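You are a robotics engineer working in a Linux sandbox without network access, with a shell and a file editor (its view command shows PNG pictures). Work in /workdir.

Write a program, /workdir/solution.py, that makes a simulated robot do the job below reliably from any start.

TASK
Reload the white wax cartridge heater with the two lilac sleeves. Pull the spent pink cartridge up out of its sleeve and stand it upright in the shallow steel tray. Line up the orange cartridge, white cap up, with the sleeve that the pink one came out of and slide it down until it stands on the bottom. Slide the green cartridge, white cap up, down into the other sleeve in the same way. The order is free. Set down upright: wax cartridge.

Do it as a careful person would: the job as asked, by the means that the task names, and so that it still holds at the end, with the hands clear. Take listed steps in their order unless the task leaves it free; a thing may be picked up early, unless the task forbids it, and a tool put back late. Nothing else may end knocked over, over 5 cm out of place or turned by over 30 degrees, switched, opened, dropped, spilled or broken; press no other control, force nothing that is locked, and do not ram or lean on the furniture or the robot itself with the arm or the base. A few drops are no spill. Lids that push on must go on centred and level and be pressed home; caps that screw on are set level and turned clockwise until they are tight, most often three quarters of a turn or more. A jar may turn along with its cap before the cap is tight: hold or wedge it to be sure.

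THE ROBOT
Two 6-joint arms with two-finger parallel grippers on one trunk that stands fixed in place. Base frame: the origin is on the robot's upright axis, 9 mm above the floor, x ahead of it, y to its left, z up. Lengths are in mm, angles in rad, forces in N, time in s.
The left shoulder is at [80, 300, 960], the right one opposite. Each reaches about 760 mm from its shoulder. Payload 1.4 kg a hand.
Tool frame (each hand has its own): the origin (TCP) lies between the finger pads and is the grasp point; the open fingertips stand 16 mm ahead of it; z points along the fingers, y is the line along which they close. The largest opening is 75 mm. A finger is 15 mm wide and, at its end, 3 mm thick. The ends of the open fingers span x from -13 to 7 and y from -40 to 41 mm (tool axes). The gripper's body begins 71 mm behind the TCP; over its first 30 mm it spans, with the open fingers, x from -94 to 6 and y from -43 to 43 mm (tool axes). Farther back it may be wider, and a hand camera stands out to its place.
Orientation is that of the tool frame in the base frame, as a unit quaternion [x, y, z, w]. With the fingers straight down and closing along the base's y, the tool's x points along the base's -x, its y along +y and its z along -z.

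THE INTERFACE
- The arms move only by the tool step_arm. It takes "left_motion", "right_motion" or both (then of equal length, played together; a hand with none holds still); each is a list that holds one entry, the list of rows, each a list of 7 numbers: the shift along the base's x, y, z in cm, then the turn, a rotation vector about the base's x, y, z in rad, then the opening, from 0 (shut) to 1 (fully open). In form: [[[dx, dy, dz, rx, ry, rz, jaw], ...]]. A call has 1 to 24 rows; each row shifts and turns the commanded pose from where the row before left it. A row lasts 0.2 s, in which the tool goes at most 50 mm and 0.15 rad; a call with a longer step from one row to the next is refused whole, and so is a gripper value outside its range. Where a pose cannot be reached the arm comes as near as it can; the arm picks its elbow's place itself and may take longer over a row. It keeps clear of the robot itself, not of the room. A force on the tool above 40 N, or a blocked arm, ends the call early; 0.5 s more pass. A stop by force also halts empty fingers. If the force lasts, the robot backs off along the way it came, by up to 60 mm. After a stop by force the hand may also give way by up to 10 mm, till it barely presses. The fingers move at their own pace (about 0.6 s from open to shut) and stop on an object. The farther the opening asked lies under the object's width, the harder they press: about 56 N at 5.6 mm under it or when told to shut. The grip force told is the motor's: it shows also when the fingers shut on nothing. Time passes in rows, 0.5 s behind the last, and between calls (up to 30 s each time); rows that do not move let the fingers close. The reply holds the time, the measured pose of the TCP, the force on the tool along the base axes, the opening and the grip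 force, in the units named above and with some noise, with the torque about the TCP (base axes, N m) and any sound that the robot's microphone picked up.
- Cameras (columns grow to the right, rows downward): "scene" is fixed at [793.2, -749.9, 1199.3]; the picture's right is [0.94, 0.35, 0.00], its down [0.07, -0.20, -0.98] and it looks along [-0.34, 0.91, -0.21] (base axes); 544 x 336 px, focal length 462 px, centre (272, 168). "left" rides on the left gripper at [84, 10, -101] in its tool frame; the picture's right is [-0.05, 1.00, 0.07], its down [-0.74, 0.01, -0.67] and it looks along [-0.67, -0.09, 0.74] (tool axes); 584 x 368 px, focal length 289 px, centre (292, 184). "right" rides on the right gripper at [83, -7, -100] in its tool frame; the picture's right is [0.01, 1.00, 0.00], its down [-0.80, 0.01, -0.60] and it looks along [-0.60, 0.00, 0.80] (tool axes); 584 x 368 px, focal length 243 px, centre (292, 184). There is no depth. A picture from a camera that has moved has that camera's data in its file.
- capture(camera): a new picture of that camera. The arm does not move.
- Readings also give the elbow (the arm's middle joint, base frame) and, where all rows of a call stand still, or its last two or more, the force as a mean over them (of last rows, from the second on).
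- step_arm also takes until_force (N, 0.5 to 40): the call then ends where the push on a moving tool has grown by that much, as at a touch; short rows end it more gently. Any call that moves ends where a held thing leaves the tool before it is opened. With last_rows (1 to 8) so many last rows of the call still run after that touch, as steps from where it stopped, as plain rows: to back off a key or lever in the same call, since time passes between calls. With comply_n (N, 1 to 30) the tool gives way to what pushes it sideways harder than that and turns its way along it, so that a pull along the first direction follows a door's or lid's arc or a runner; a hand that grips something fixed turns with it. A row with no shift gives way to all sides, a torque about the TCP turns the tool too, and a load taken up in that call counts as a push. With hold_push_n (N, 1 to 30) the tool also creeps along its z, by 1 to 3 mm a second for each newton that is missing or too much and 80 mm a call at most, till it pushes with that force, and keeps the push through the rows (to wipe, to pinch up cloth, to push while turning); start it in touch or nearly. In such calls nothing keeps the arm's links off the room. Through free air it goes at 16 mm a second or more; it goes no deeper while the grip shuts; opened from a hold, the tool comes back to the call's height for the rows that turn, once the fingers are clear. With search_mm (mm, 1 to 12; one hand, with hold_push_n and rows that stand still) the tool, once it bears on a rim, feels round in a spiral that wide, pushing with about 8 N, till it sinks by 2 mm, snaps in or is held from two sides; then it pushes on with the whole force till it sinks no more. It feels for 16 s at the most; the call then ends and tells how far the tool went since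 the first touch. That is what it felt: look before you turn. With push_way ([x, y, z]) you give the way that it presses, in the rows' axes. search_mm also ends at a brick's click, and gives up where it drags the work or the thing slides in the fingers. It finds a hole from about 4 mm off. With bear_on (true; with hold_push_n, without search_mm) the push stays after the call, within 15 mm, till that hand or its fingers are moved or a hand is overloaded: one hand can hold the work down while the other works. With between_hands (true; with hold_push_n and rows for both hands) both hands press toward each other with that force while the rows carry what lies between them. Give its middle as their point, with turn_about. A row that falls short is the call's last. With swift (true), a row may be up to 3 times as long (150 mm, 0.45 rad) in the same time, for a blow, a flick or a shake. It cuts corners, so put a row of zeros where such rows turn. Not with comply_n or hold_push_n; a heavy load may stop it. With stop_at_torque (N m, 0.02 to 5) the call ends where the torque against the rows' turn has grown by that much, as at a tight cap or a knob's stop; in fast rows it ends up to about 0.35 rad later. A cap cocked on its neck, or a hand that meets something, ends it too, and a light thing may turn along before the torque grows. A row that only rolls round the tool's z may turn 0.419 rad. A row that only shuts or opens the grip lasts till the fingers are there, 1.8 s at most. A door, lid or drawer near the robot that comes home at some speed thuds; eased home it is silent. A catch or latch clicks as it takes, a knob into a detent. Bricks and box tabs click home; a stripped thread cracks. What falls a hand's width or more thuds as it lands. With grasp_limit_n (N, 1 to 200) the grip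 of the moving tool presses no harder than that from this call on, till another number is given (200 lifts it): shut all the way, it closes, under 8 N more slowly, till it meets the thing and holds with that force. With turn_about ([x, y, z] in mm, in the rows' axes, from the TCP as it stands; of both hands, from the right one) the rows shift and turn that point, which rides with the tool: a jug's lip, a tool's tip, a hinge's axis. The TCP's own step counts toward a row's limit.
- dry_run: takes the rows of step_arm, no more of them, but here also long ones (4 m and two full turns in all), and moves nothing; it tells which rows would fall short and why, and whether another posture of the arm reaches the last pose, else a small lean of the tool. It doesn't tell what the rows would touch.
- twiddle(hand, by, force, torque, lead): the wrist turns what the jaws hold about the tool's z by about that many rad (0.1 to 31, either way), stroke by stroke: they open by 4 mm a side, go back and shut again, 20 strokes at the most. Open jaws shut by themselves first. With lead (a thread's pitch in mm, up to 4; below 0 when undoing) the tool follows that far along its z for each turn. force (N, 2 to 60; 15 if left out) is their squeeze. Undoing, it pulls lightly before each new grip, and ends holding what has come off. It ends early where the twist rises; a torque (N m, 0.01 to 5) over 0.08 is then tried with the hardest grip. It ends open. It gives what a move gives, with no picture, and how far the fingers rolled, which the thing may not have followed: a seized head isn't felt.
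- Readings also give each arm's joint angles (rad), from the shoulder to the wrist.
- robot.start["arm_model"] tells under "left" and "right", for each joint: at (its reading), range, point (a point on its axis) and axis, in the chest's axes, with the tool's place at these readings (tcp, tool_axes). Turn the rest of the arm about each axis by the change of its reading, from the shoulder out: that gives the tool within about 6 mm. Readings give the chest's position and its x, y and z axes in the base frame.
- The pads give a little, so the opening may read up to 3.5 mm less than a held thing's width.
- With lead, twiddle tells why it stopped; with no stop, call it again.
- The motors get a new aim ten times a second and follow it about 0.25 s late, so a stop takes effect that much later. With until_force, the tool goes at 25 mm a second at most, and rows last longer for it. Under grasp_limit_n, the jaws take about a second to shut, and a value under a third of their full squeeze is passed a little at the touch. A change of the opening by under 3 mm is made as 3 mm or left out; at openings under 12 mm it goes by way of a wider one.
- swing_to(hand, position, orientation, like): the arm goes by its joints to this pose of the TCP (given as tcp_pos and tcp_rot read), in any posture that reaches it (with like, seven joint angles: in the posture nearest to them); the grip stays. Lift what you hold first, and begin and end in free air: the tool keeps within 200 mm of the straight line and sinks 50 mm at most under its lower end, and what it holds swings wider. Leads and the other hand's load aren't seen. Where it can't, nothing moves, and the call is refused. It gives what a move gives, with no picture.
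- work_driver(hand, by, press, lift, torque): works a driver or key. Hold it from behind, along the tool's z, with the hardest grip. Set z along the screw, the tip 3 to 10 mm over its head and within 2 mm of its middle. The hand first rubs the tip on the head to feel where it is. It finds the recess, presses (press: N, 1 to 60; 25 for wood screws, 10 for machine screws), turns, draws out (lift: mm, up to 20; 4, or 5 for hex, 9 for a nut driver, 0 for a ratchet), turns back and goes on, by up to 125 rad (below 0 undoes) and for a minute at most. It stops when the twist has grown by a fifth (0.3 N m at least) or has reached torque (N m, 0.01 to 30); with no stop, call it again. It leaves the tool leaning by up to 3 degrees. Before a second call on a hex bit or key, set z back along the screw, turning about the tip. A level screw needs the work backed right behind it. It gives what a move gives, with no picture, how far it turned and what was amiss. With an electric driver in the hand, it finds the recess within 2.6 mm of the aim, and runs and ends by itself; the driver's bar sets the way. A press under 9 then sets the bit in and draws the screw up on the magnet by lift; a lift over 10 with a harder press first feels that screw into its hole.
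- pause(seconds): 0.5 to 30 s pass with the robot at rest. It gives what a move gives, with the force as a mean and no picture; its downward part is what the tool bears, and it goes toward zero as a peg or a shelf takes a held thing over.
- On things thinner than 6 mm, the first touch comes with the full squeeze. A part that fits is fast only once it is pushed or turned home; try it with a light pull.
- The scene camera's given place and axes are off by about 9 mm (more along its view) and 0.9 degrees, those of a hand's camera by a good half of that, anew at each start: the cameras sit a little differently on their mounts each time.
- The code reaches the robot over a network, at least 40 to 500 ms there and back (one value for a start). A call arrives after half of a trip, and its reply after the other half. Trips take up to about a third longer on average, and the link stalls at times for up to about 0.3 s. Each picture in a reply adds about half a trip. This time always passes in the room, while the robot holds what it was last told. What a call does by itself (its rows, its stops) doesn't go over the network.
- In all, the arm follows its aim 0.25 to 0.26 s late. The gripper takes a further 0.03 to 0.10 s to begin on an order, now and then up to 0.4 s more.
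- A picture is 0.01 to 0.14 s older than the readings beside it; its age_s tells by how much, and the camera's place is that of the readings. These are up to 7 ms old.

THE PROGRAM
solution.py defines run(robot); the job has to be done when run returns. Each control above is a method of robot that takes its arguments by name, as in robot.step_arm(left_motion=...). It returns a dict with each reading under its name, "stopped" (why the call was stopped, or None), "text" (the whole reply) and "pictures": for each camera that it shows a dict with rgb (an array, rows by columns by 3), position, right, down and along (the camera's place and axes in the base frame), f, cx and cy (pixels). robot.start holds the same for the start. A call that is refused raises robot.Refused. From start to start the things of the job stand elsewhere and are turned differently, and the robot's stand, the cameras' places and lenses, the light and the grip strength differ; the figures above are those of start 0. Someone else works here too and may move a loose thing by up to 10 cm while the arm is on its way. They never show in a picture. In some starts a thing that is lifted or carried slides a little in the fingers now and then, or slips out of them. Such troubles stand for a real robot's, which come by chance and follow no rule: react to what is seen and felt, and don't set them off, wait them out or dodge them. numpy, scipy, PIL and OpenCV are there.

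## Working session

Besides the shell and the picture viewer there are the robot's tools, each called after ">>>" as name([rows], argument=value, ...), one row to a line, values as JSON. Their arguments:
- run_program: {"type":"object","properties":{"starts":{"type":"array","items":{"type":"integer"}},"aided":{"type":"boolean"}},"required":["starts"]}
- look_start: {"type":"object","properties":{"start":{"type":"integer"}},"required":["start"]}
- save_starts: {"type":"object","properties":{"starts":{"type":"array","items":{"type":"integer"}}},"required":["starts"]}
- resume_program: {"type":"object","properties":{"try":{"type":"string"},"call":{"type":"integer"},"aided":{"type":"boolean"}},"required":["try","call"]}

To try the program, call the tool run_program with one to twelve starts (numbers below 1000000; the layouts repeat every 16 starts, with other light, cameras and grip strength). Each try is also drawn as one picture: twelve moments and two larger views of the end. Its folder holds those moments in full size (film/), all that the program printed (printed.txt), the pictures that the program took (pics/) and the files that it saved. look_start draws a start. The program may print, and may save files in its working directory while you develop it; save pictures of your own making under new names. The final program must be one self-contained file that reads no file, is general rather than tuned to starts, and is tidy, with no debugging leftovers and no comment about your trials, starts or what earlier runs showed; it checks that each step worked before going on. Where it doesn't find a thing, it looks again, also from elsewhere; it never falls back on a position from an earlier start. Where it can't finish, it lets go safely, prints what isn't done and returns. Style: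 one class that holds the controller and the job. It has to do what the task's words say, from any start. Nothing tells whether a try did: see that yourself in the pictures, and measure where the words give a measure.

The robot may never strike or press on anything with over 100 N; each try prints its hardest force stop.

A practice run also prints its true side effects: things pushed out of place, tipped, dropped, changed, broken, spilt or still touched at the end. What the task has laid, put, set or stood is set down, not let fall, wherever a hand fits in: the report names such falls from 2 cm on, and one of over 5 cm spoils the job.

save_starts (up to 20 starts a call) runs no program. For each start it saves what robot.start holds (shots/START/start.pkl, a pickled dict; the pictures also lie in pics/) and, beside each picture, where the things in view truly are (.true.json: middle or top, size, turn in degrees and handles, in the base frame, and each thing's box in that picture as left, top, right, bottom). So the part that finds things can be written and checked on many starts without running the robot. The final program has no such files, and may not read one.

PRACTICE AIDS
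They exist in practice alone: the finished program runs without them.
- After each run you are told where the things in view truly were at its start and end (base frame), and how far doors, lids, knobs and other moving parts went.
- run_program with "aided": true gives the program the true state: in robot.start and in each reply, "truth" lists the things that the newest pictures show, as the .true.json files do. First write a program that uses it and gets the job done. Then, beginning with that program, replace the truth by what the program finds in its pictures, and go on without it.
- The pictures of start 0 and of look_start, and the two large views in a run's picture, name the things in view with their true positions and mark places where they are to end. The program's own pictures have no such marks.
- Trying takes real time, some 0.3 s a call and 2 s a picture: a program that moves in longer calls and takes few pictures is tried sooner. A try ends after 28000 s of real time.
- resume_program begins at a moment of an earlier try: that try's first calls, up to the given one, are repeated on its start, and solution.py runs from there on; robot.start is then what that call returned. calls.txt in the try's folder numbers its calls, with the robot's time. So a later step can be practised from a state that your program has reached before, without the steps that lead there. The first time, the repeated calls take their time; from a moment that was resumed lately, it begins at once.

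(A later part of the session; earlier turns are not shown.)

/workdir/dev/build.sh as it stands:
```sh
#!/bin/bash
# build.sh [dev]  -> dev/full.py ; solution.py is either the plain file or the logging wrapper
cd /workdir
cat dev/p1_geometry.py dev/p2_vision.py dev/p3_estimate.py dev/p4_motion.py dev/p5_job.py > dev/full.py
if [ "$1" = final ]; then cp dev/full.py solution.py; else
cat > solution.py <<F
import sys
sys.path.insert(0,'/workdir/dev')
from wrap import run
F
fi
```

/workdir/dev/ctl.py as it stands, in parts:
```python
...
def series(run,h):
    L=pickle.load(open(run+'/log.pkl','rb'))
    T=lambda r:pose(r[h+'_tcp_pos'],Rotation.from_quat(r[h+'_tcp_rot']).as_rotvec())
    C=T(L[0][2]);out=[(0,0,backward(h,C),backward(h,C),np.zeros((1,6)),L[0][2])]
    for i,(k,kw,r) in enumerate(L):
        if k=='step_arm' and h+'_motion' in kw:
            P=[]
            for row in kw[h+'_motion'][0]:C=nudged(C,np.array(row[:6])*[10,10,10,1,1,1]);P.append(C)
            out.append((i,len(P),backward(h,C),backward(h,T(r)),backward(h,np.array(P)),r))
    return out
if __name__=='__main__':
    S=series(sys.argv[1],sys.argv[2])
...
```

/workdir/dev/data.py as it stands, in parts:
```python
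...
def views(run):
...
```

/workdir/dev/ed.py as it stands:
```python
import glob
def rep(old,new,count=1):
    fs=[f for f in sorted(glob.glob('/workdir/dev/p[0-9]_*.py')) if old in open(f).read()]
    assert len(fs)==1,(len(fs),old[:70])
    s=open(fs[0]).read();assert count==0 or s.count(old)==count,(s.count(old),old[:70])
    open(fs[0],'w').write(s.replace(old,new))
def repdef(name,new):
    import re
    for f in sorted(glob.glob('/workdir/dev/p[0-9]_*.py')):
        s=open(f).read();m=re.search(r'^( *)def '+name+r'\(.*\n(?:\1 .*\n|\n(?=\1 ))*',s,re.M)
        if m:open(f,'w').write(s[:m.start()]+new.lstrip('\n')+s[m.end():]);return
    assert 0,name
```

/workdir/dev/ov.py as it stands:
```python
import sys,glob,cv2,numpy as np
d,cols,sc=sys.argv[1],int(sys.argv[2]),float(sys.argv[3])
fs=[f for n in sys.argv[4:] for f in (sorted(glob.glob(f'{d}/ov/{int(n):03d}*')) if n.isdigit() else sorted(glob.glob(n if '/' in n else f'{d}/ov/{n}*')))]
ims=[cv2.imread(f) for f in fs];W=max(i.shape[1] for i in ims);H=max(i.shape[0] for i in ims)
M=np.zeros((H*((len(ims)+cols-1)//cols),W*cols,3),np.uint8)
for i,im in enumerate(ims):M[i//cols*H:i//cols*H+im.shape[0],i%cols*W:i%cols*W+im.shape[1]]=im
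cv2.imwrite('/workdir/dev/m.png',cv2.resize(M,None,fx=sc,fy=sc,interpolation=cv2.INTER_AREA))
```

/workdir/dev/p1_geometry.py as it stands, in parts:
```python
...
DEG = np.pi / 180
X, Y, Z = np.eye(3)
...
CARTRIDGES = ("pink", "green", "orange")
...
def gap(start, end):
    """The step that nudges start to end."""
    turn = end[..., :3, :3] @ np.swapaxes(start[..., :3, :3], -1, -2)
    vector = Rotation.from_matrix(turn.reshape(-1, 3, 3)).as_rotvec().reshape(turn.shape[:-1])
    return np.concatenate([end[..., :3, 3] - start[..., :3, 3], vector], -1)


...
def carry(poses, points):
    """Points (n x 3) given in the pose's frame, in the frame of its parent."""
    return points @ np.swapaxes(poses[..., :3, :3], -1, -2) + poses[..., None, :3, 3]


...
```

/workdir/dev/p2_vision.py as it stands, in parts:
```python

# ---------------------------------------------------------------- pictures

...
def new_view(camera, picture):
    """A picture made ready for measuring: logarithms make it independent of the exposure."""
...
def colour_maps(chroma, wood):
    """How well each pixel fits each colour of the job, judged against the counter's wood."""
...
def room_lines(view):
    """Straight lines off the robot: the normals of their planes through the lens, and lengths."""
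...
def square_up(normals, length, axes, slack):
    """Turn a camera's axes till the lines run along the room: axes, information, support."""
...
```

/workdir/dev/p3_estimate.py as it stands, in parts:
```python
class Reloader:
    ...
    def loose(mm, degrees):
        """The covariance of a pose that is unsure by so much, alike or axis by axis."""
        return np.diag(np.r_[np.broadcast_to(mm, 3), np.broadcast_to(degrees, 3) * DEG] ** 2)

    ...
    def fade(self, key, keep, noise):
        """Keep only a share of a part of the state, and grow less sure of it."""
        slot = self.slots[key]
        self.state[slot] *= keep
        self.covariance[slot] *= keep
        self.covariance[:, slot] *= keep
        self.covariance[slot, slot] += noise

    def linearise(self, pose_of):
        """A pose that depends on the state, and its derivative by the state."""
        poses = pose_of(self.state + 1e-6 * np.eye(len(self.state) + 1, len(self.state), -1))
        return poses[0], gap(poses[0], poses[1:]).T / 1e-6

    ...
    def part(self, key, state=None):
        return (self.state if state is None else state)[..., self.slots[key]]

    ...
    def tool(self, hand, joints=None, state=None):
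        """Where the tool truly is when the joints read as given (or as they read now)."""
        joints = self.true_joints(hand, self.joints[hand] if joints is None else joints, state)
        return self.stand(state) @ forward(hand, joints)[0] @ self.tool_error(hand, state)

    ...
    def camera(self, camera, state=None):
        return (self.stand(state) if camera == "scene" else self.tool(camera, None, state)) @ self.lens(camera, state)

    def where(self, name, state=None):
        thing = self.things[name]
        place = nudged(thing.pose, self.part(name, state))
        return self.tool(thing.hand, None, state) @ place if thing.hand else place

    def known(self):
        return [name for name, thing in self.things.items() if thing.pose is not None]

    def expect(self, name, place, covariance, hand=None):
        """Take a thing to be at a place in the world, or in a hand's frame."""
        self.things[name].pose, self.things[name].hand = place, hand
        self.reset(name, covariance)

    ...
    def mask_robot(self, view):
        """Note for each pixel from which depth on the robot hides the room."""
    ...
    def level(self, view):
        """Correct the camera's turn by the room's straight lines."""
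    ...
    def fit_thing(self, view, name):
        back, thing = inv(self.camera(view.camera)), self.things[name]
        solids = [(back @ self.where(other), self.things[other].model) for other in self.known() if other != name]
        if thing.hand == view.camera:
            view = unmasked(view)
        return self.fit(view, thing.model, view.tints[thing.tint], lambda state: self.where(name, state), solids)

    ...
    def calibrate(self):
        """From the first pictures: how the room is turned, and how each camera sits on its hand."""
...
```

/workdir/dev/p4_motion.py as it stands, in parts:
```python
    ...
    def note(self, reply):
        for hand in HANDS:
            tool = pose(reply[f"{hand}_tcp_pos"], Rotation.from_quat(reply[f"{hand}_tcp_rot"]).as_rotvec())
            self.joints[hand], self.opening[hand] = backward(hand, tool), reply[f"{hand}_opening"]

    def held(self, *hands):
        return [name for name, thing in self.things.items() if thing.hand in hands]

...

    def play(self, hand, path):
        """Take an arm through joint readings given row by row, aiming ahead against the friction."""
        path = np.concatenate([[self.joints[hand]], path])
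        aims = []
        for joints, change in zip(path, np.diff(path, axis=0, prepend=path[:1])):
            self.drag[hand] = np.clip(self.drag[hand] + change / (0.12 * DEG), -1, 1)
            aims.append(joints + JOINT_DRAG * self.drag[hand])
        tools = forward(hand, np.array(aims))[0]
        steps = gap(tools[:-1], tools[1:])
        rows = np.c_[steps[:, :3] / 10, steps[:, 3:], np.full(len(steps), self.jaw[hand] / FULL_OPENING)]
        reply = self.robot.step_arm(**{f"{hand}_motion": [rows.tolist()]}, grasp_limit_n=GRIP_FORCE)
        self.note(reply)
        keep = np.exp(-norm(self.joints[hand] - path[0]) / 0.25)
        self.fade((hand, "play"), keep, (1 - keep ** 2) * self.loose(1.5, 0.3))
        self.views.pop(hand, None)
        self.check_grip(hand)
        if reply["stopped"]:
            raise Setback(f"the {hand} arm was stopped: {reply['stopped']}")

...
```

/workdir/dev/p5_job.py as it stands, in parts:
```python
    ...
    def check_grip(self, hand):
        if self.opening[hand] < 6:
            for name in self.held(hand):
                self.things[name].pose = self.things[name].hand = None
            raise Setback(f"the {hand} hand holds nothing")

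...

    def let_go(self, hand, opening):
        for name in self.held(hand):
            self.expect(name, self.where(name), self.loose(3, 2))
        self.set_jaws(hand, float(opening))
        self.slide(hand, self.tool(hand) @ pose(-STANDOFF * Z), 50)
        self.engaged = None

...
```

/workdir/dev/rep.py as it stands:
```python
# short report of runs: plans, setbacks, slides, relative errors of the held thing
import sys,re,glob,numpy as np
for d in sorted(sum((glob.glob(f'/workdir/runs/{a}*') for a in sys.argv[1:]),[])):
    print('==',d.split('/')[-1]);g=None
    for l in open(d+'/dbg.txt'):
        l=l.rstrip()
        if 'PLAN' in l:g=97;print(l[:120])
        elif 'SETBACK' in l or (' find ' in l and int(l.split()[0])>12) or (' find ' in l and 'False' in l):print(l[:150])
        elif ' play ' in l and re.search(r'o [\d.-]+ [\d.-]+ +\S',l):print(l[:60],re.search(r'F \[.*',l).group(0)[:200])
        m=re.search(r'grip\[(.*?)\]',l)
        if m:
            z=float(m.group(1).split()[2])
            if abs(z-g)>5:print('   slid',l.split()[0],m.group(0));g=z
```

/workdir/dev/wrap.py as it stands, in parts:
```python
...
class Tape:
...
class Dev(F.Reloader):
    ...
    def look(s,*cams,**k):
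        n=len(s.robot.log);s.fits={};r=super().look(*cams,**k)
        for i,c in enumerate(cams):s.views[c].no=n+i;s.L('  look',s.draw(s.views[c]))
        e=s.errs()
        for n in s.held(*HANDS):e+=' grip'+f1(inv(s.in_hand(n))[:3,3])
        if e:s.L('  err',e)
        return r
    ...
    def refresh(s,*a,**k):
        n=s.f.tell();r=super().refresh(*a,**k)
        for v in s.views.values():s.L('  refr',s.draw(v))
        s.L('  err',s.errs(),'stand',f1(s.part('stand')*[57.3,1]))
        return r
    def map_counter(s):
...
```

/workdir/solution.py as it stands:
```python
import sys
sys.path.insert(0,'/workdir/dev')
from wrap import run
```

>>> run_program(starts=[5,0,1,2], aided=true)

```text
start 5: the program ran to its end; ended at 349 s after 241 calls; force stops 0; side effects: none; picture: runs/007_start5/film.png
truly, at the start (base frame, mm): rose wax cartridge middle [615.0, -109.0, 985.0], turned -84.0 degrees; kidney tray top [627.0, 29.0, 863.0], turned -12.0 degrees; honey wax cartridge middle [555.0, 220.0, 927.0], turned 64.0 degrees; left cartridge sleeve top [615.0, -109.0, 918.0], turned -84.0 degrees; aloe wax cartridge middle [699.0, -254.0, 927.0], turned 31.0 degrees; wax cartridge heater switch middle [535.0, -104.0, 885.0], turned to -0.0 degrees (shut 0.0, open 50.0); wax cartridge heater middle [604.0, -146.0, 926.0], turned -84.0 degrees; kidney tray middle [627.0, 29.0, 870.0], turned -12.0 degrees; silicone practice pad middle [782.0, 345.0, 867.0], turned -84.0 degrees; wax cartridge heater cord middle [779.0, -178.0, 880.0]; top tool drawer middle [666.0, 41.0, 705.0], slid to 0.0 (shut 0.0, open 336.0); ultrasonic skin scrubber middle [799.0, 166.0, 937.0], turned -84.0 degrees; honey wax tin middle [776.0, 526.0,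 904.0], turned -84.0 degrees; teal mask bowl middle [832.0, -228.0, 893.0], turned 34.0 degrees
truly, at the end (base frame, mm): rose wax cartridge middle [622.0, 32.0, 931.0], turned -82.0 degrees; kidney tray top [627.0, 29.0, 863.0], turned -12.0 degrees; honey wax cartridge middle [614.0, -110.0, 985.0], turned 96.0 degrees; left cartridge sleeve top [615.0, -109.0, 918.0], turned -84.0 degrees; aloe wax cartridge middle [624.0, -180.0, 985.0], turned -83.0 degrees; right cartridge sleeve top [623.0, -181.0, 918.0], turned -84.0 degrees; wax cartridge heater switch middle [535.0, -104.0, 885.0], turned to -0.0 degrees (shut 0.0, open 50.0); wax cartridge heater middle [604.0, -146.0, 926.0], turned -84.0 degrees; kidney tray middle [627.0, 29.0, 870.0], turned -12.0 degrees
truly, parts that move: wax cartridge heater switch turns from 0 (shut) to 50 (open) degrees: -0 at the start, -0 to -0 on the way, -0 at the end; top tool drawer slides from 0 (shut) to 336 (open) mm: 0 at the start, 0 to 0 on the way, 0 at the end; ultrasonic skin scrubber power button slides from 0 (shut) to 4 (open) mm: -0 at the start, -0 to -0 on the way, -0 at the end; vortex mixer switch turns from 0 (shut) to 50 (open) degrees: -0 at the start, -0 to -0 on the way, -0 at the end; bench scale tare button slides from 0 (shut) to 2 (open) mm: -0 at the start, -0 to -0 on the way, -0 at the end
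Setback: the orange cartridge doesn't go all the way down.
The heater is reloaded and the spent cartridge stands in the tray.

start 0: the program ran to its end; ended at 292 s after 214 calls; force stops 0; side effects: none; picture: runs/007_start0/film.png
truly, at the start (base frame, mm): rose wax cartridge middle [592.0, -62.0, 975.0], turned -94.0 degrees; kidney tray top [622.0, 76.0, 854.0], turned 3.0 degrees; honey wax cartridge middle [683.0, 238.0, 917.0], turned -44.0 degrees; aloe wax cartridge middle [647.0, -268.0, 917.0], turned -122.0 degrees; wax cartridge heater middle [574.0, -97.0, 917.0], turned -94.0 degrees; kidney tray middle [622.0, 76.0, 861.0], turned 3.0 degrees; water jug middle [570.0, -599.0, 913.0], turned 86.0 degrees; wax cartridge heater cord middle [738.0, -168.0, 861.0]; top tool drawer middle [667.0, 77.0, 696.0], slid to 0.0 (shut 0.0, open 336.0); teal mask bowl middle [822.0, -217.0, 883.0], turned -13.0 degrees; ultrasonic skin scrubber middle [820.0, 178.0, 928.0], turned -94.0 degrees; silicone practice pad middle [833.0, 357.0, 858.0], turned -94.0 degrees
truly, at the end (base frame, mm): rose wax cartridge middle [622.0, 77.0, 921.0], turned -76.0 degrees; kidney tray top [622.0, 76.0, 854.0], turned 3.0 degrees; honey wax cartridge middle [592.0, -62.0, 975.0], turned -94.0 degrees; left cartridge sleeve top [592.0, -62.0, 909.0], turned -94.0 degrees; aloe wax cartridge middle [587.0, -133.0, 975.0], turned -93.0 degrees; right cartridge sleeve top [588.0, -134.0, 909.0], turned -94.0 degrees; wax cartridge heater switch middle [513.0, -43.0, 876.0], turned to -0.0 degrees (shut 0.0, open 50.0); wax cartridge heater middle [574.0, -97.0, 917.0], turned -94.0 degrees; kidney tray middle [622.0, 76.0, 861.0], turned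 3.0 degrees
truly, parts that move: top tool drawer slides from 0 (shut) to 336 (open) mm: 0 at the start, 0 to 0 on the way, 0 at the end; wax cartridge heater switch turns from 0 (shut) to 50 (open) degrees: -0 at the start, -0 to -0 on the way, -0 at the end; ultrasonic skin scrubber power button slides from 0 (shut) to 4 (open) mm: -0 at the start, -0 to -0 on the way, -0 at the end; vortex mixer switch turns from 0 (shut) to 50 (open) degrees: -0 at the start, -0 to -0 on the way, -0 at the end; wax tin heater dial turns from 0 (shut) to 180 (open) degrees: 0 at the start, 0 to 0 on the way, 0 at the end
Setback: the orange cartridge doesn't go all the way down.
The heater is reloaded and the spent cartridge stands in the tray.

start 1: the program ran to its end; ended at 343 s after 250 calls; force stops 0; side effects: none; picture: runs/007_start1/film.png
truly, at the start (base frame, mm): rose wax cartridge middle [613.0, -25.0, 981.0], turned -88.0 degrees; kidney tray top [634.0, 120.0, 860.0], turned -17.0 degrees; honey wax cartridge middle [558.0, 244.0, 923.0], turned -142.0 degrees; left cartridge sleeve top [613.0, -25.0, 915.0], turned -88.0 degrees; aloe wax cartridge middle [678.0, -265.0, 923.0], turned -63.0 degrees; kidney tray middle [634.0, 120.0, 867.0], turned -17.0 degrees; wax cartridge heater middle [599.0, -62.0, 923.0], turned -88.0 degrees; wax cartridge heater switch middle [533.0, -14.0, 882.0], turned to -0.0 degrees (shut 0.0, open 50.0); water jug middle [646.0, -561.0, 919.0], turned 92.0 degrees; top tool drawer middle [673.0, 121.0, 702.0], slid to 0.0 (shut 0.0, open 336.0); teal mask bowl middle [780.0, -149.0, 889.0], turned -50.0 degrees; ultrasonic skin scrubber middle [815.0, 237.0, 934.0], turned -88.0 degrees; wax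 cartridge heater cord middle [779.0, -99.0, 870.0]; silicone practice pad middle [810.0, 417.0, 864.0], turned -88.0 degrees; open clay mask pot middle [845.0, -282.0, 877.0], turned -88.0 degrees
truly, at the end (base frame, mm): rose wax cartridge middle [617.0, 126.0, 927.0], turned -66.0 degrees; kidney tray top [634.0, 120.0, 860.0], turned -17.0 degrees; honey wax cartridge middle [615.0, -24.0, 981.0], turned 92.0 degrees; left cartridge sleeve top [613.0, -25.0, 915.0], turned -88.0 degrees; aloe wax cartridge middle [616.0, -98.0, 981.0], turned -89.0 degrees; right cartridge sleeve top [616.0, -97.0, 915.0], turned -88.0 degrees; wax cartridge heater switch middle [533.0, -14.0, 882.0], turned to -0.0 degrees (shut 0.0, open 50.0); wax cartridge heater middle [599.0, -62.0, 923.0], turned -88.0 degrees; kidney tray middle [634.0, 120.0, 867.0], turned -17.0 degrees
truly, parts that move: wax cartridge heater switch turns from 0 (shut) to 50 (open) degrees: -0 at the start, -0 to -0 on the way, -0 at the end; top tool drawer slides from 0 (shut) to 336 (open) mm: 0 at the start, 0 to 0 on the way, 0 at the end; ultrasonic skin scrubber power button slides from 0 (shut) to 4 (open) mm: -0 at the start, -0 to -0 on the way, -0 at the end; bench scale tare button slides from 0 (shut) to 2 (open) mm: -0 at the start, -0 to -0 on the way, -0 at the end; vortex mixer switch turns from 0 (shut) to 50 (open) degrees: -0 at the start, -0 to -0 on the way, -0 at the end
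Setback: the pink cartridge doesn't go all the way down.
Setback: the pink cartridge doesn't go all the way down.
Setback: the right hand holds nothing.
The heater is reloaded and the spent cartridge stands in the tray.

start 2: the program ran to its end; ended at 258 s after 127 calls; force stops 0; side effects: none; picture: runs/007_start2/film.png
truly, at the start (base frame, mm): rose wax cartridge middle [582.0, -85.0, 986.0], turned -97.0 degrees; kidney tray top [629.0, 49.0, 864.0], turned -24.0 degrees; honey wax cartridge middle [721.0, 227.0, 928.0], turned -116.0 degrees; left cartridge sleeve top [582.0, -85.0, 919.0], turned -97.0 degrees; aloe wax cartridge middle [604.0, -253.0, 928.0], turned -160.0 degrees; wax cartridge heater middle [563.0, -119.0, 927.0], turned -97.0 degrees; wax cartridge heater switch middle [505.0, -62.0, 887.0], turned to -0.0 degrees (shut 0.0, open 50.0); water jug middle [533.0, -619.0, 924.0], turned 83.0 degrees; wax cartridge heater cord middle [722.0, -198.0, 872.0]; kidney tray middle [629.0, 49.0, 871.0], turned -24.0 degrees; teal mask bowl middle [791.0, -256.0, 894.0], turned -7.0 degrees; wax bead cup middle [760.0, -484.0, 904.0], turned -7.0 degrees; top tool drawer middle [665.0, 50.0, 707.0], slid to 0.0 (shut 0.0, open 336.0); ultrasonic skin scrubber power button middle [810.0, 144.0, 953.0], slid to -0.0 (shut 0.0, open 4.0)
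truly, at the end (base frame, mm): rose wax cartridge middle [582.0, -85.0, 986.0], turned -97.0 degrees; kidney tray top [629.0, 49.0, 864.0], turned -24.0 degrees; honey wax cartridge middle [721.0, 227.0, 928.0], turned -116.0 degrees; left cartridge sleeve top [582.0, -85.0, 919.0], turned -97.0 degrees; aloe wax cartridge middle [604.0, -253.0, 928.0], turned -160.0 degrees; right cartridge sleeve top [574.0, -156.0, 919.0], turned -97.0 degrees; wax cartridge heater switch middle [505.0, -62.0, 887.0], turned to -0.0 degrees (shut 0.0, open 50.0); wax cartridge heater middle [563.0, -119.0, 927.0], turned -97.0 degrees; kidney tray middle [629.0, 49.0, 871.0], turned -24.0 degrees; wax cartridge heater cord middle [722.0, -198.0, 872.0]; ultrasonic skin scrubber power button middle [810.0, 144.0, 953.0], slid to -0.0 (shut 0.0, open 4.0); ultrasonic skin scrubber middle [822.0, 143.0, 939.0], turned -97.0 degrees; mask spatula middle [829.0, -104.0, 867.0], turned -7.0 degrees; silicone practice pad middle [845.0, 322.0, 868.0], turned -97.0 degrees; teal mask bowl middle [791.0, -256.0, 894.0], turned -7.0 degrees; mask brush middle [827.0, -164.0, 868.0], turned -19.0 degrees
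truly, parts that move: wax cartridge heater switch turns from 0 (shut) to 50 (open) degrees: -0 at the start, -0 to -0 on the way, -0 at the end; top tool drawer slides from 0 (shut) to 336 (open) mm: 0 at the start, 0 to 0 on the way, 0 at the end; ultrasonic skin scrubber power button slides from 0 (shut) to 4 (open) mm: -0 at the start, -0 to -0 on the way, -0 at the end
Setback: the pink cartridge isn't where it was.
Setback: the pink cartridge isn't where it was.
Setback: the pink cartridge isn't where it was.
Setback: the pink cartridge isn't where it was.
Setback: the pink cartridge isn't where it was.
Setback: the pink cartridge isn't where it was.
Setback: the pink cartridge isn't where it was.
Setback: the pink cartridge isn't where it was.
Setback: the pink cartridge isn't where it was.
Setback: the pink cartridge isn't where it was.
Setback: the pink cartridge isn't where it was.
Setback: the pink cartridge isn't where it was.
```

```bash
cd /workdir; python3 dev/rep.py 007_start5 007_start0 007_start1; for s in 5 0 1; do grep -B5 "SETBACK in put" runs/007_start$s/dbg.txt | cut -c1-190; done; grep -B3 SETBACK runs/007_start2/dbg.txt | head -12
```

```text
== 007_start0
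 12 t=24 PLAN pink right w 50.0 pitch 19 from [610 -20 155] 0 to tray [631 119 100] 17 cost 0.96 1.5s
 47 t=75 PLAN green right w 50.0 pitch 32 from [677 -224 97] -28 to heater [609 -94 155] -0 cost 1.58 1.5s
 86 t=132 PLAN orange left w 23.0 pitch 25 from [679 284 97] -40 to None [560 225 97] -45 cost 4.89 1.7s
125 t=185 PLAN orange right w 50.0 pitch 19 from [563 223 97] 46 to heater [609 -20 155] -0 cost 1.70 1.9s
168 t=237 SETBACK in put the orange cartridge doesn't go all the way down
172 t=244 PLAN orange right w 50.0 pitch 20 from [609 -22 242] -0 to heater [608 -21 152] -0 cost 1.11 2.0s
== 007_start1
 12 t=23 PLAN pink right w 50.0 pitch 19 from [610 -47 155] -3 to tray [619 102 100] 21 cost 1.64 1.3s
 44 t=62 SETBACK in put the pink cartridge doesn't go all the way down
 48 t=68 PLAN pink right w 50.0 pitch 19 from [619 104 142] 21 to tray [620 103 102] 21 cost 1.23 1.5s
 72 t=90 SETBACK in put the pink cartridge doesn't go all the way down
 76 t=95 PLAN pink right w 50.0 pitch 19 from [620 104 137] 21 to tray [620 103 101] 21 cost 1.18 1.5s
101 t=124 PLAN green right w 50.0 pitch 25 from [669 -289 97] 32 to heater [612 -120 155] -0 cost 0.61 1.3s
   slid 114 grip[5.2 -0.5 120.8]
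115 t=148   play r 14 at [651.7 -281.6 182.0] off [39.4 -28. F [0 0 -0] o 0.0 41.6 stopped in row 6 (right hand): the held thing left the tool; the commanded pose is now the measured one
115 t=148 SETBACK in put the right hand holds nothing
120 t=156 find green () {} True [660.2 -286.1 -0.0] 1.6s
120 t=156 PLAN green right w 50.0 pitch 25 from [660 -286 97] 28 to heater [612 -119 155] -0 cost 0.59 1.3s
168 t=222 PLAN orange left w 23.0 pitch 19 from [565 222 97] 36 to None [535 -225 97] -45 cost 5.69 1.5s
   slid 186 grip[0.2 1.9 104.4]
204 t=276 PLAN orange right w 50.0 pitch 19 from [540 -225 98] 43 to heater [611 -48 155] 0 cost 1.48 1.7s
== 007_start5
 12 t=24 PLAN pink right w 50.0 pitch 25 from [595 -174 155] -0 to tray [612 -35 100] 2 cost 0.54 1.6s
 52 t=83 PLAN green right w 23.0 pitch 25 from [663 -326 97] 25 to None [560 -400 97] -45 cost 3.45 1.5s
   slid 64 grip[-0.2 0.5 111.3]
   slid 68 grip[0.1 0.2 99.0]
 92 t=138 PLAN green right w 50.0 pitch 32 from [562 -398 96] 44 to heater [594 -245 155] 0 cost 0.49 1.6s
133 t=196 PLAN orange left w 50.0 pitch 40 from [568 161 97] -31 to None [585 100 97] 30 cost 3.59 2.2s
   slid 154 grip[0.4 0.0 120.0]
   slid 160 grip[0.3 -0.3 110.6]
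   slid 165 grip[-0.3 0.2 99.5]
179 t=252 SETBACK in put the orange cartridge doesn't go all the way down
183 t=260 PLAN orange left w 50.0 pitch 38 from [586 102 143] 30 to None [560 125 98] 30 cost 3.46 2.3s
204 t=289 PLAN orange right w 50.0 pitch 19 from [562 123 97] 29 to heater [593 -172 155] 0 cost 1.16 2.5s
176 t=249   err pink[-8 -2 3]y-0t0/0 orange[-5 -0 3]y-1t0/2 green[-8 -3 3]y-0t1/0 heater[-8 -3 3]y-0t0/0 tray[-8 -2 3]y-1t0/0 grip[0.1 -0.1 98.4]
177 t=252   play l 6 at [585.0 99.8 101.0] off [-0.1 -0.3 5.6] [-0.0 -0.3 0.3] F [2 -2 0] o 49.6 40.1  
179 t=252   look 178l: pink+m0.80c1.00n26s6 orange+m0.77c1.00n72s5
179 t=252   look 179r: heater+m0.75c1.00n43s0 tray+m0.86c0.97n26s0 pink+m0.81c0.89n30s0 orange+m0.86c1.00n22s1
179 t=252   err pink[-8 -2 3]y-0t0/0 orange[-6 -1 3]y-1t1/2 green[-8 -4 3]y-0t1/0 tray[-8 -2 3]y-1t0/0 heater[-8 -3 3]y-0t0/0 grip[0.3 -0.1 98.2]
179 t=252 SETBACK in put the orange cartridge doesn't go all the way down
165 t=231   err pink[14 -7 1]y-2t0/0 orange[12 -7 1]y-0t1/0 green[11 -8 1]y-1t1/0 heater[12 -7 -0]y-1t0/0 tray[14 -8 -0]y-1t0/0 grip[0.9 -0.1 93.9]
166 t=237   play r 19 at [607.3 -21.8 156.8] off [-1.3 -0.4 7.7] [0.6 -0.8 0.2] F [0 -0 1] o 49.8 33.4  
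168 t=237   look 167r: heater+m0.76c1.00n66s1 pink+m0.85c1.00n21s2 green+m0.70c0.86n31s0 orange+m0.78c1.00n46s0
168 t=237   look 168l: heater+m0.72c0.79n39s1 tray+m0.77c0.50n21s0 pink+m0.79c1.00n24s0
168 t=237   err pink[13 -7 1]y-2t0/0 orange[13 -6 2]y-1t1/2 green[11 -8 1]y-1t1/0 heater[12 -7 -0]y-1t0/0 tray[14 -8 -0]y-1t0/0 grip[0.2 -0.2 93.5]
168 t=237 SETBACK in put the orange cartridge doesn't go all the way down
 41 t=59   err pink[0 -0 1]y-1t1/1 orange[-1 -1 3]y0t0/0 green[2 2 3]y10t0/0 tray[-1 -0 2]y0t0/0 heater[0 0 2]y0t0/0 grip[1.5 0.0 99.7]
 42 t=62   play r 5 at [619.3 103.8 111.9] off [-0.5 0.7 11.9] [0.6 -0.9 0.0] F [-7 -6 -2] o 49.7 32.3  
 44 t=62   look 43r: tray+m0.82c0.95n16s1 pink+m0.79c1.00n69s0 orange+m0.79c0.99n24s5
 44 t=62   look 44l: heater+m0.67c0.85n48s1 tray+m0.77c0.73n25s0 pink+m0.73c1.00n21s1 orange+m0.79c1.00n43s0
 44 t=62   err pink[-1 0 2]y-1t1/1 orange[-1 -0 3]y0t0/0 green[2 2 3]y10t0/0 tray[-1 0 2]y0t0/0 heater[0 0 2]y0t0/0 grip[1.5 -0.1 99.0]
 44 t=62 SETBACK in put the pink cartridge doesn't go all the way down
--
 69 t=86   err pink[1 1 4]y-0t0/1 orange[-1 0 3]y1t0/0 green[2 2 3]y8t0/0 tray[-0 1 2]y1t0/0 heater[1 0 3]y0t0/0 grip[0.7 -0.1 98.3]
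 70 t=90   play r 7 at [620.0 103.8 103.6] off [0.0 1.2 5.3] [0.7 -0.8 0.0] F [4 4 0] o 49.7 32.4  
 72 t=90   look 71r: tray+m0.82c0.50n23s0 pink+m0.78c1.00n69s0 orange+m0.79c0.76n28s1
 72 t=90   look 72l: heater+m0.71c0.99n55s1 tray+m0.82c0.64n19s0 pink+m0.75c1.00n18s4 green-m0.51c0.86n15s2 orange+m0.78c1.00n39s0
 72 t=90   err pink[1 2 5]y-1t1/2 orange[-1 0 3]y1t0/0 green[2 2 3]y8t0/0 tray[-0 1 2]y1t0/0 heater[1 -0 3]y0t0/0 grip[0.5 0.0 98.0]
 72 t=90 SETBACK in put the pink cartridge doesn't go all the way down
--
114 t=144   look 113r: heater+m0.79c1.00n23s0 green+m0.82c1.00n67s7
114 t=144   look 114l: heater+m0.71c0.95n70s3 pink+m0.77c0.50n13s1 green+m0.72c0.81n12s2
114 t=144   err pink[-1 -1 3]y-1t0/0 orange[-1 -0 3]y0t0/0 green[1 0 4]y2t2/3 heater[-0 0 2]y-0t0/0 tray[-1 -0 2]y0t0/0 grip[5.2 -0.5 120.8]
114 t=144  route right clear [-1 -1 19] via [600 -277 281 622 -116 330 617 -121 275]
115 t=148   play r 14 at [651.7 -281.6 182.0] off [39.4 -28.4 -108.1] [0.4 5.1 13.8] F [0 0 -0] o 0.0 41.6 stopped in row 6 (right hand): the held thing left the tool; the commanded pose is 
115 t=148 SETBACK in put the right hand holds nothing
 14 t=30   play r 12 at [520.6 -12.7 178.2] off [0.0 -2.8 -1.3] [-0.4 -0.1 0.1] F [-3 -2 -1] o 65.9 0.1  
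 15 t=30   look 15r: heater+m0.71c1.00n52s7 pink-m0.43c1.00n44s1 green-m0.38c0.52n21s1
 15 t=30   err pink[3 2 2]y-2t0/0 orange[4 3 2]y-1t0/0 green[4 2 2]y-0t0/0 heater[3 2 2]y0t0/0 tray[3 2 2]y-0t0/0
 15 t=30 SETBACK in pick the pink cartridge isn't where it was
--
 24 t=49   play r 14 at [518.9 -13.2 177.9] off [-1.0 -1.4 -1.2] [0.3 0.5 -0.2] F [-1 -2 0] o 65.0 0.0  
 25 t=49   look 25r: heater+m0.64c1.00n51s9 pink-m0.30c0.50n44s4 green-m0.47c0.32n21s2
 25 t=49   err pink[3 2 2]y-2t0/0 orange[4 2 1]y-1t0/0 green[3 2 1]y-0t0/0 heater[2 2 1]y0t0/0 tray[2 1 1]y-0t0/0
 25 t=49 SETBACK in pick the pink cartridge isn't where it was
--
 34 t=68   play r 16 at [519.0 -11.6 179.6] off [-0.8 0.8 0.4] [0.4 0.2 0.5] F [-5 -5 -2] o 65.8 0.0  
 35 t=68   look 35r: heater+m0.56c1.00n50s9 pink-m0.35c0.50n44s1 green-m0.57c0.29n20s1
```

```bash
cd /workdir && head -32 runs/007_start2/dbg.txt | grep -v play| cut -c1-170; python3 dev/ov.py runs/007_start2 2 0.7 10 11 15 25
```

```text
  2 t=6 SURVEY
  2 t=6  route left clear [183 183 255] via [299 298 202 329 242 249 345 210 275]
  3 t=8  route right clear [170 170 238] via [301 -295 204 340 -220 267 345 -210 275]
  7 t=11   look 5l: 
  7 t=11   look 6r: 
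  7 t=11   look 7s: 
  7 t=11 find heater () {} True [592.1 -49.5 0.0] 2.0s
  7 t=11 find tray () {} True [622.6 124.1 -0.0] 0.6s
  7 t=11 find pink () {} True [592.0 -13.6 58.0] 1.5s
  7 t=11 find green () {} True [634.0 -179.2 0.0] 1.4s
  7 t=11 find orange () {} True [694.7 311.2 -0.0] 1.6s
  7 t=11   refr 5l: heater+m0.73c0.81n70s4 tray+m0.90c0.98n27s0 pink+m0.84c1.00n13s2 green+m0.83c0.97n19s1 orange+m0.83c1.00n29s1
  7 t=11   refr 6r: heater+m0.79c1.00n75s1 tray+m0.90c1.00n17s0 pink+m0.87c1.00n9s1 green+m0.81c0.64n30s2 orange+m0.82c1.00n20s2
  7 t=11   refr 7s: heater-m0.59c0.33n57s2 tray-m0.62c0.22n31s0 pink-m0.70c0.00n12s1 green+m0.80c0.74n20s2 orange+m0.77c1.00n30s3
  7 t=11   err pink[5 3 3]y-1t0/0 orange[5 3 3]y-1t0/0 green[6 2 3]y-0t0/0 heater[5 3 3]y0t0/0 tray[4 2 3]y-0t0/0 stand [6.6 -4.1]
  7 t=11  route left clear [249 192 192] via [354 206 265 406 162 253 420 150 250]
  8 t=20  route right clear [238 177 177] via [353 -204 268 404 -163 254 420 -150 250]
 12 t=23   look 10l: heater+m0.73c0.81n74s1 tray+m0.90c1.00n26s0 pink+m0.84c1.00n13s1 green+m0.83c1.00n22s0 orange+m0.83c1.00n35s0
 12 t=23   look 11r: heater+m0.78c1.00n71s2 tray+m0.90c1.00n22s0 pink+m0.84c1.00n10s1 green+m0.82c0.80n35s1 orange+m0.83c1.00n22s4
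 12 t=23   look 12s: heater-m0.62c0.29n48s3 tray-m0.63c0.17n25s0 pink-m0.64c0.09n12s4 green+m0.78c0.69n22s1 orange+m0.75c1.00n31s0
 12 t=23   err pink[4 3 2]y-2t0/0 orange[5 4 2]y-1t0/0 green[5 3 2]y-0t0/0 heater[4 3 2]y0t0/0 tray[4 3 2]y-0t0/0
 12 t=23   refr 12s: heater-m0.62c0.29n48s3 tray-m0.63c0.17n25s0 pink-m0.64c0.09n12s4 green+m0.78c0.69n22s1 orange+m0.75c1.00n31s0
 12 t=23   refr 10l: heater+m0.73c0.81n74s1 tray+m0.90c1.00n26s0 pink+m0.84c1.00n13s1 green+m0.83c1.00n22s0 orange+m0.83c1.00n35s0
 12 t=23   refr 11r: heater+m0.78c1.00n71s2 tray+m0.90c1.00n22s0 pink+m0.84c1.00n10s1 green+m0.82c0.80n35s1 orange+m0.83c1.00n22s4
 12 t=23   err pink[4 3 2]y-2t0/0 orange[5 4 2]y-1t0/0 green[5 3 2]y-0t0/0 heater[4 3 2]y0t0/0 tray[4 3 2]y-0t0/0 stand [6.6 -3.3]
 12 t=23 PLAN pink right w 50.0 pitch 19 from [592 -14 155] -3 to tray [613 127 100] 12 cost 1.02 1.3s
```

View /workdir/dev/m.png

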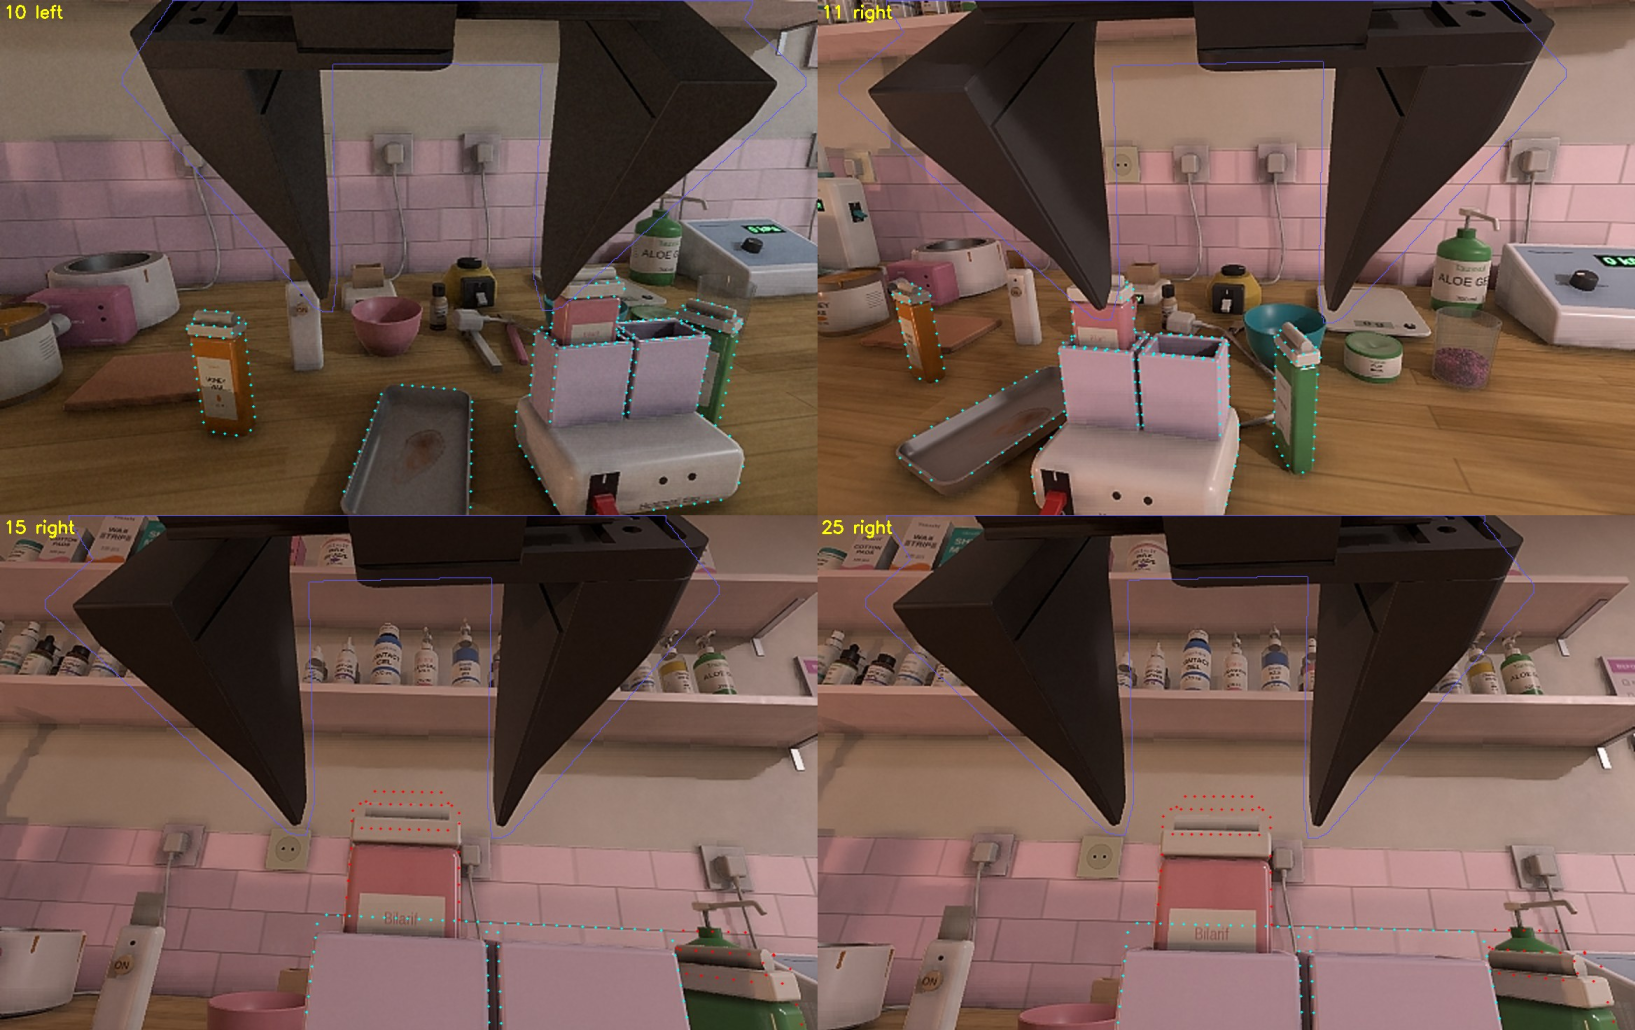

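```bash
cd /workdir && cat > dev/replay.py <<'E'
# perception-only replay of a recorded run
import sys,pickle,glob;sys.path.insert(0,'/workdir/dev')
from wrap import *
class Fake:
    Refused=Exception
    def __init__(s,run):s.rec=pickle.load(open(run+'/log.pkl','rb'));s.start=s.rec[0][2];s.i=1
    def capture(s,camera):s.i+=1;return s.rec[s.i-1][2]
    def step_arm(s):s.i+=1;return s.rec[s.i-1][2]
def replay(run,upto=9999,cls=Dev):
    fk=Fake(run);cls.out='/tmp/r/'+run.split('/')[-1];os.makedirs(cls.out,exist_ok=True)
    d=cls(Tape(fk));d.calibrate()
    while fk.i<min(len(fk.rec),upto):
        k,kw,r=fk.rec[fk.i]
        if k=='step_arm':
            h='left' if 'left_motion' in kw else 'right';q=d.joints[h];jaw=kw[h+'_motion'][0][-1][6]
            if jaw>0 and d.held(h):d.loosen(h)
            was=d.jaw[h];d.jaw[h]=jaw*75
            d.note(d.robot.step_arm());d.moved(h,q)
            if jaw==0 and was>0 and d.opening[h]>6:
                n=min((c for c in CARTRIDGES if c in d.known()),key=lambda c:norm(carry(d.where(c),97*Z[None])[0]-d.tool(h)[:3,3]))
                d.expect(n,inv(d.tool(h))@d.where(n),d.loose((3,1,3),(1,3,1)),h)
            try:d.check_grip(h)
            except Setback:pass
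            continue
        cams=[];j=fk.i
        while j<len(fk.rec) and fk.rec[j][0]=='capture' and fk.rec[j][1]['camera'] not in cams:cams.append(fk.rec[j][1]['camera']);j+=1
        if 'scene' in cams and not any(d.held(c) for c in cams[:-1]):
            if d.refresh(*cams):d.map_counter()
        else:d.look(*cams)
    return d
if __name__=='__main__':
    for run in sorted(sum((glob.glob(f'/workdir/runs/{a}') for a in sys.argv[1:]),[])):replay(run)
E
python3 - <<'E'
import sys;sys.path.insert(0,'/workdir/dev')
from ed import *
rep("""        keep = np.exp(-norm(self.joints[hand] - path[0]) / 0.25)
        self.fade((hand, "play"), keep, (1 - keep ** 2) * self.loose(1.5, 0.3))
        self.views.pop(hand, None)
""","""        self.moved(hand, path[0])
""")
rep('''    def play(self''','''    def moved(self, hand, before):
        """The farther an arm has moved, the less holds of what was seen of its play."""
        keep = np.exp(-norm(self.joints[hand] - before) / 0.25)
        self.fade((hand, "play"), keep, (1 - keep ** 2) * self.loose(1.5, 0.3))
        self.views.pop(hand, None)

    def play(self''')
rep('''    def let_go(self, hand, opening):
        for name in self.held(hand):
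            self.expect(name, self.where(name), self.loose(3, 2))
''','''    def loosen(self, hand):
        for name in self.held(hand):
            self.expect(name, self.where(name), self.loose(3, 2))

    def let_go(self, hand, opening):
        self.loosen(hand)
''')
E
dev/build.sh; python3 - <<'E'
import sys;sys.path.insert(0,'/workdir/dev')
from replay import *
np.set_printoptions(precision=2,suppress=True,linewidth=200)
d=replay('/workdir/runs/007_start2',15)
for k in d.slots:
    if k[0]=='right':print(k,d.part(k)*([1/DEG]*6 if k[1] in('offset','gain') else [1,1,1,57,57,57] if k[1]!='focal' else 100))
v=new_view('right',d.robot.capture(camera='right')['pictures']['right']);d.mask_robot(v);c0=d.camera('right')
P,s=d.linearise(lambda st:d.camera('right',st));print('sd',np.sqrt(np.diag(s@d.covariance@s.T))*[1,1,1,57,57,57])
d.level(v);print('level',gap(c0,d.camera('right'))*[1,1,1,57,57,57]);v.tints=colour_maps(v.chroma,d.wood['right'])
n,l=room_lines(v)
for sl in (1,2,3,5):
    a,inf,w=square_up(n,l,c0[:3,:3],sl*DEG);print(sl,Rotation.from_matrix(a@c0[:3,:3].T).as_rotvec()/DEG,np.sqrt(np.diag(inv(inf)))/DEG,w)
for n in ('heater','pink','green'):
    f=d.fit_thing(v,n);print(n,np.sqrt(np.diag(f.update[1]))[:3],f.step[:3],f.match)
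E
```

```text
('right', 'mount') [-3.61  1.66  3.75  0.5  -0.54 -0.17]
('right', 'focal') [0.02]
('right', 'offset') [-0.1  -0.04 -0.02 -0.08  1.02  1.12]
('right', 'gain') [-0.03  0.07 -0.01 -0.02 -0.01  0.01]
('right', 'tool') [ 0.35 -0.57  0.21 -0.07  0.    0.02]
('right', 'play') [-0. -0.  0.  0.  0. -0.]
sd [3.71 3.4  3.07 0.61 0.53 0.5 ]
level [-1.07 -1.63 -0.52 -0.5   0.4   0.63]
1 [-0.55  0.43  0.75] [0.05 0.12 0.14] 4651.965192533114
2 [-0.55  0.42  0.75] [0.05 0.12 0.14] 4652.097876162854
3 [-0.55  0.41  0.75] [0.05 0.12 0.14] 4652.025796330406
5 [-0.55  0.39  0.75] [0.05 0.12 0.14] 4650.872462825835
heater [2.69 2.72 3.93] [-1.08  6.13  0.29] 0.7069171606859985
pink [2.78 2.71 3.94] [-0.82  0.22 -2.25] 0.8409802050671307
green [2.74 2.76 4.01] [-2.39 -0.29 -2.38] 0.7408969682761404
```

```bash
cd /workdir && cat > dev/sh.sh <<'E'
#!/bin/bash
# sh.sh file from to name : the log with only one thing
o=$(echo "heater tray pink orange green" | tr ' ' '\n' | grep -v -E "$4" | tr '\n' '|' | sed 's/|$//')
awk -v a=$2 -v b=$3 '$1>=a && $1<=b' $1/dbg.txt | sed -E "s/($o)\[[^]]*\][^ ]* ?//g; s/($o)[+-][^ ]* ?//g; s/ t=[0-9]+ +/ /" | grep -v -E '(: |err )$' | cut -c1-150
E
chmod +x dev/sh.sh; dev/sh.sh runs/007_start5 60 68 green; dev/sh.sh runs/007_start5 148 166 orange; dev/sh.sh runs/007_start1 108 114 green;  dev/sh.sh runs/007_start1 180 190 orange
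```

```text
 60 play r 2 at [662.5 -326.1 98.0] off [0.0 0.3 1.0] [-0.0 0.1 -0.2] F [-1 -2 1] o 52.7 0.0  
 61 play r 3 at [663.8 -324.6 97.5] off [1.3 1.3 -0.3] [0.0 0.2 0.1] F [-2 -1 0] o 22.6 40.6  
 62 play r 7 at [658.9 -323.5 121.7] off [-4.5 0.2 -16.7] [0.5 2.6 0.0] F [-3 -1 -4] o 22.6 40.3  
 62 PUT
 64 look 63r: green+m0.73c1.00n41s5
 64 err green[-6 0 -12]y-0t4/3 grip[-0.2 0.5 111.3]
 64 route right clear [7 7 39] via [646 -349 161 600 -390 161 561 -400 153]
 65 play r 19 at [561.9 -399.1 150.6] off [0.9 0.0 -1.9] [-2.2 2.2 0.8] F [4 1 -1] o 22.6 40.1  
 65 LINE_UP 32.0
 68 look 66r: green+m0.74c1.00n43s0
 68 look 68s: green+m0.86c1.00n29s3 
 68 err green[-9 -1 3]y-0t3/3 grip[0.1 0.2 99.0]
149 look 147l: orange+m0.78c1.00n72s1
149 look 148r: orange+m0.86c0.98n24s2
149 look 149s: orange+m0.81c1.00n15s2
149 err orange[-5 0 3]y-1t1/2 grip[0.3 -0.3 98.4]
150 play l 4 at [586.3 98.4 123.6] off [0.6 -1.0 -6.7] [0.2 0.7 0.0] F [9 -4 2] o 49.6 40.0  
151 play l 3 at [585.9 99.9 128.7] off [0.5 0.0 -1.6] [0.4 -0.0 0.0] F [7 -5 1] o 49.6 40.8  
154 look 152l: orange+m0.75c1.00n67s0
154 look 153r: orange-m0.58c0.61n31s2
154 look 154s: orange+m0.66c0.88n13s2
154 err orange[-6 0 -18]y-1t1/1 grip[0.4 0.0 120.0]
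155 play l 5 at [585.7 100.8 160.4] off [0.2 0.8 8.3] [-0.4 -0.9 0.3] F [-9 6 -6] o 49.6 40.6  
156 play l 3 at [585.2 101.2 147.0] off [-0.1 1.0 -4.9] [-0.0 0.4 0.0] F [-11 6 -7] o 49.6 40.1  
157 play l 2 at [585.0 99.4 155.4] off [-0.3 -0.8 3.4] [0.1 0.2 -0.3] F [-5 4 -4] o 49.6 40.5  
160 look 158l: orange+m0.73c1.00n70s2
160 look 159r: orange+m0.63c0.76n31s2
160 look 160s: orange+m0.67c0.86n14s5
160 err orange[-5 -0 -9]y-1t1/1 grip[0.3 -0.3 110.6]
161 play l 3 at [585.4 98.2 133.9] off [0.3 -1.4 -8.4] [0.2 0.8 -0.2] F [8 -5 2] o 49.6 40.6  
162 play l 3 at [585.2 99.7 142.1] off [-0.1 -0.1 -0.4] [-0.1 -0.2 0.3] F [3 -1 -2] o 49.6 40.8  
165 look 163l: orange+m0.71c0.96n73s7
165 look 164r: orange+m0.86c0.98n25s10
165 look 165s: orange+m0.73c1.00n15s7
165 err orange[-5 1 3]y-2t2/2 grip[-0.3 0.2 99.5]
166 play l 3 at [584.2 102.6 142.0] off [-0.6 2.6 10.6] [-0.2 -1.2 0.2] F [-8 5 -6] o 49.6 40.2  
108 play r 5 at [668.7 -287.3 99.8] off [-0.1 -0.7 3.1] [-0.2 -0.1 -0.1] F [-8 -0 -0] o 65.8 0.2  
109 look 109r: green+m0.67c1.00n65s1
109 err green[1 2 2]y7t0/0 
110 play r 2 at [669.7 -288.5 97.1] off [1.0 -0.3 0.2] [0.2 -0.1 -0.3] F [-0 0 2] o 65.8 0.1  
111 play r 3 at [669.6 -287.7 95.6] off [-0.1 0.7 -1.4] [0.3 0.1 0.1] F [4 -0 2] o 50.4 31.5  
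112 play r 7 at [667.6 -285.3 122.4] off [-1.4 1.4 -14.4] [0.1 1.8 0.1] F [-2 1 -1] o 49.7 28.9  
112 PUT
114 look 113r: green+m0.82c1.00n67s7
114 look 114l: green+m0.72c0.81n12s2
114 err green[1 0 4]y2t2/3 grip[5.2 -0.5 120.8]
114 route right clear [-1 -1 19] via [600 -277 281 622 -116 330 617 -121 275]
181 look 180l: orange+m0.79c1.00n39s2
181 err orange[2 0 5]y0t3/3 grip[-0.1 0.5 100.6]
181 route left clear [23 23 39] via [512 159 230 500 -152 260 535 -225 143]
182 play l 19 at [535.1 -1.4 257.7] off [0.2 0.7 1.5] [-0.9 0.4 -0.2] F [-5 4 -2] o 22.8 32.8  
183 play l 19 at [534.1 -224.3 140.9] off [-0.8 1.2 -1.8] [-0.0 0.9 0.6] F [-4 4 -1] o 22.8 32.0  
183 LINE_UP 32.0
186 look 184l: orange+m0.81c1.00n38s1
186 look 185r: orange+m0.65c0.86n43s13
186 err orange[-2 -2 3]y-0t1/0 grip[0.2 1.9 104.4]
187 play l 2 at [536.4 -226.6 135.7] off [-0.1 -0.2 -0.7] [-0.1 0.3 -0.1] F [-7 7 -2] o 22.8 32.9  
190 look 188l: orange+m0.79c1.00n40s1
190 look 189r: orange+m0.73c0.89n43s5
190 err orange[-1 -2 2]y-0t0/0 grip[0.1 1.5 104.2]
```

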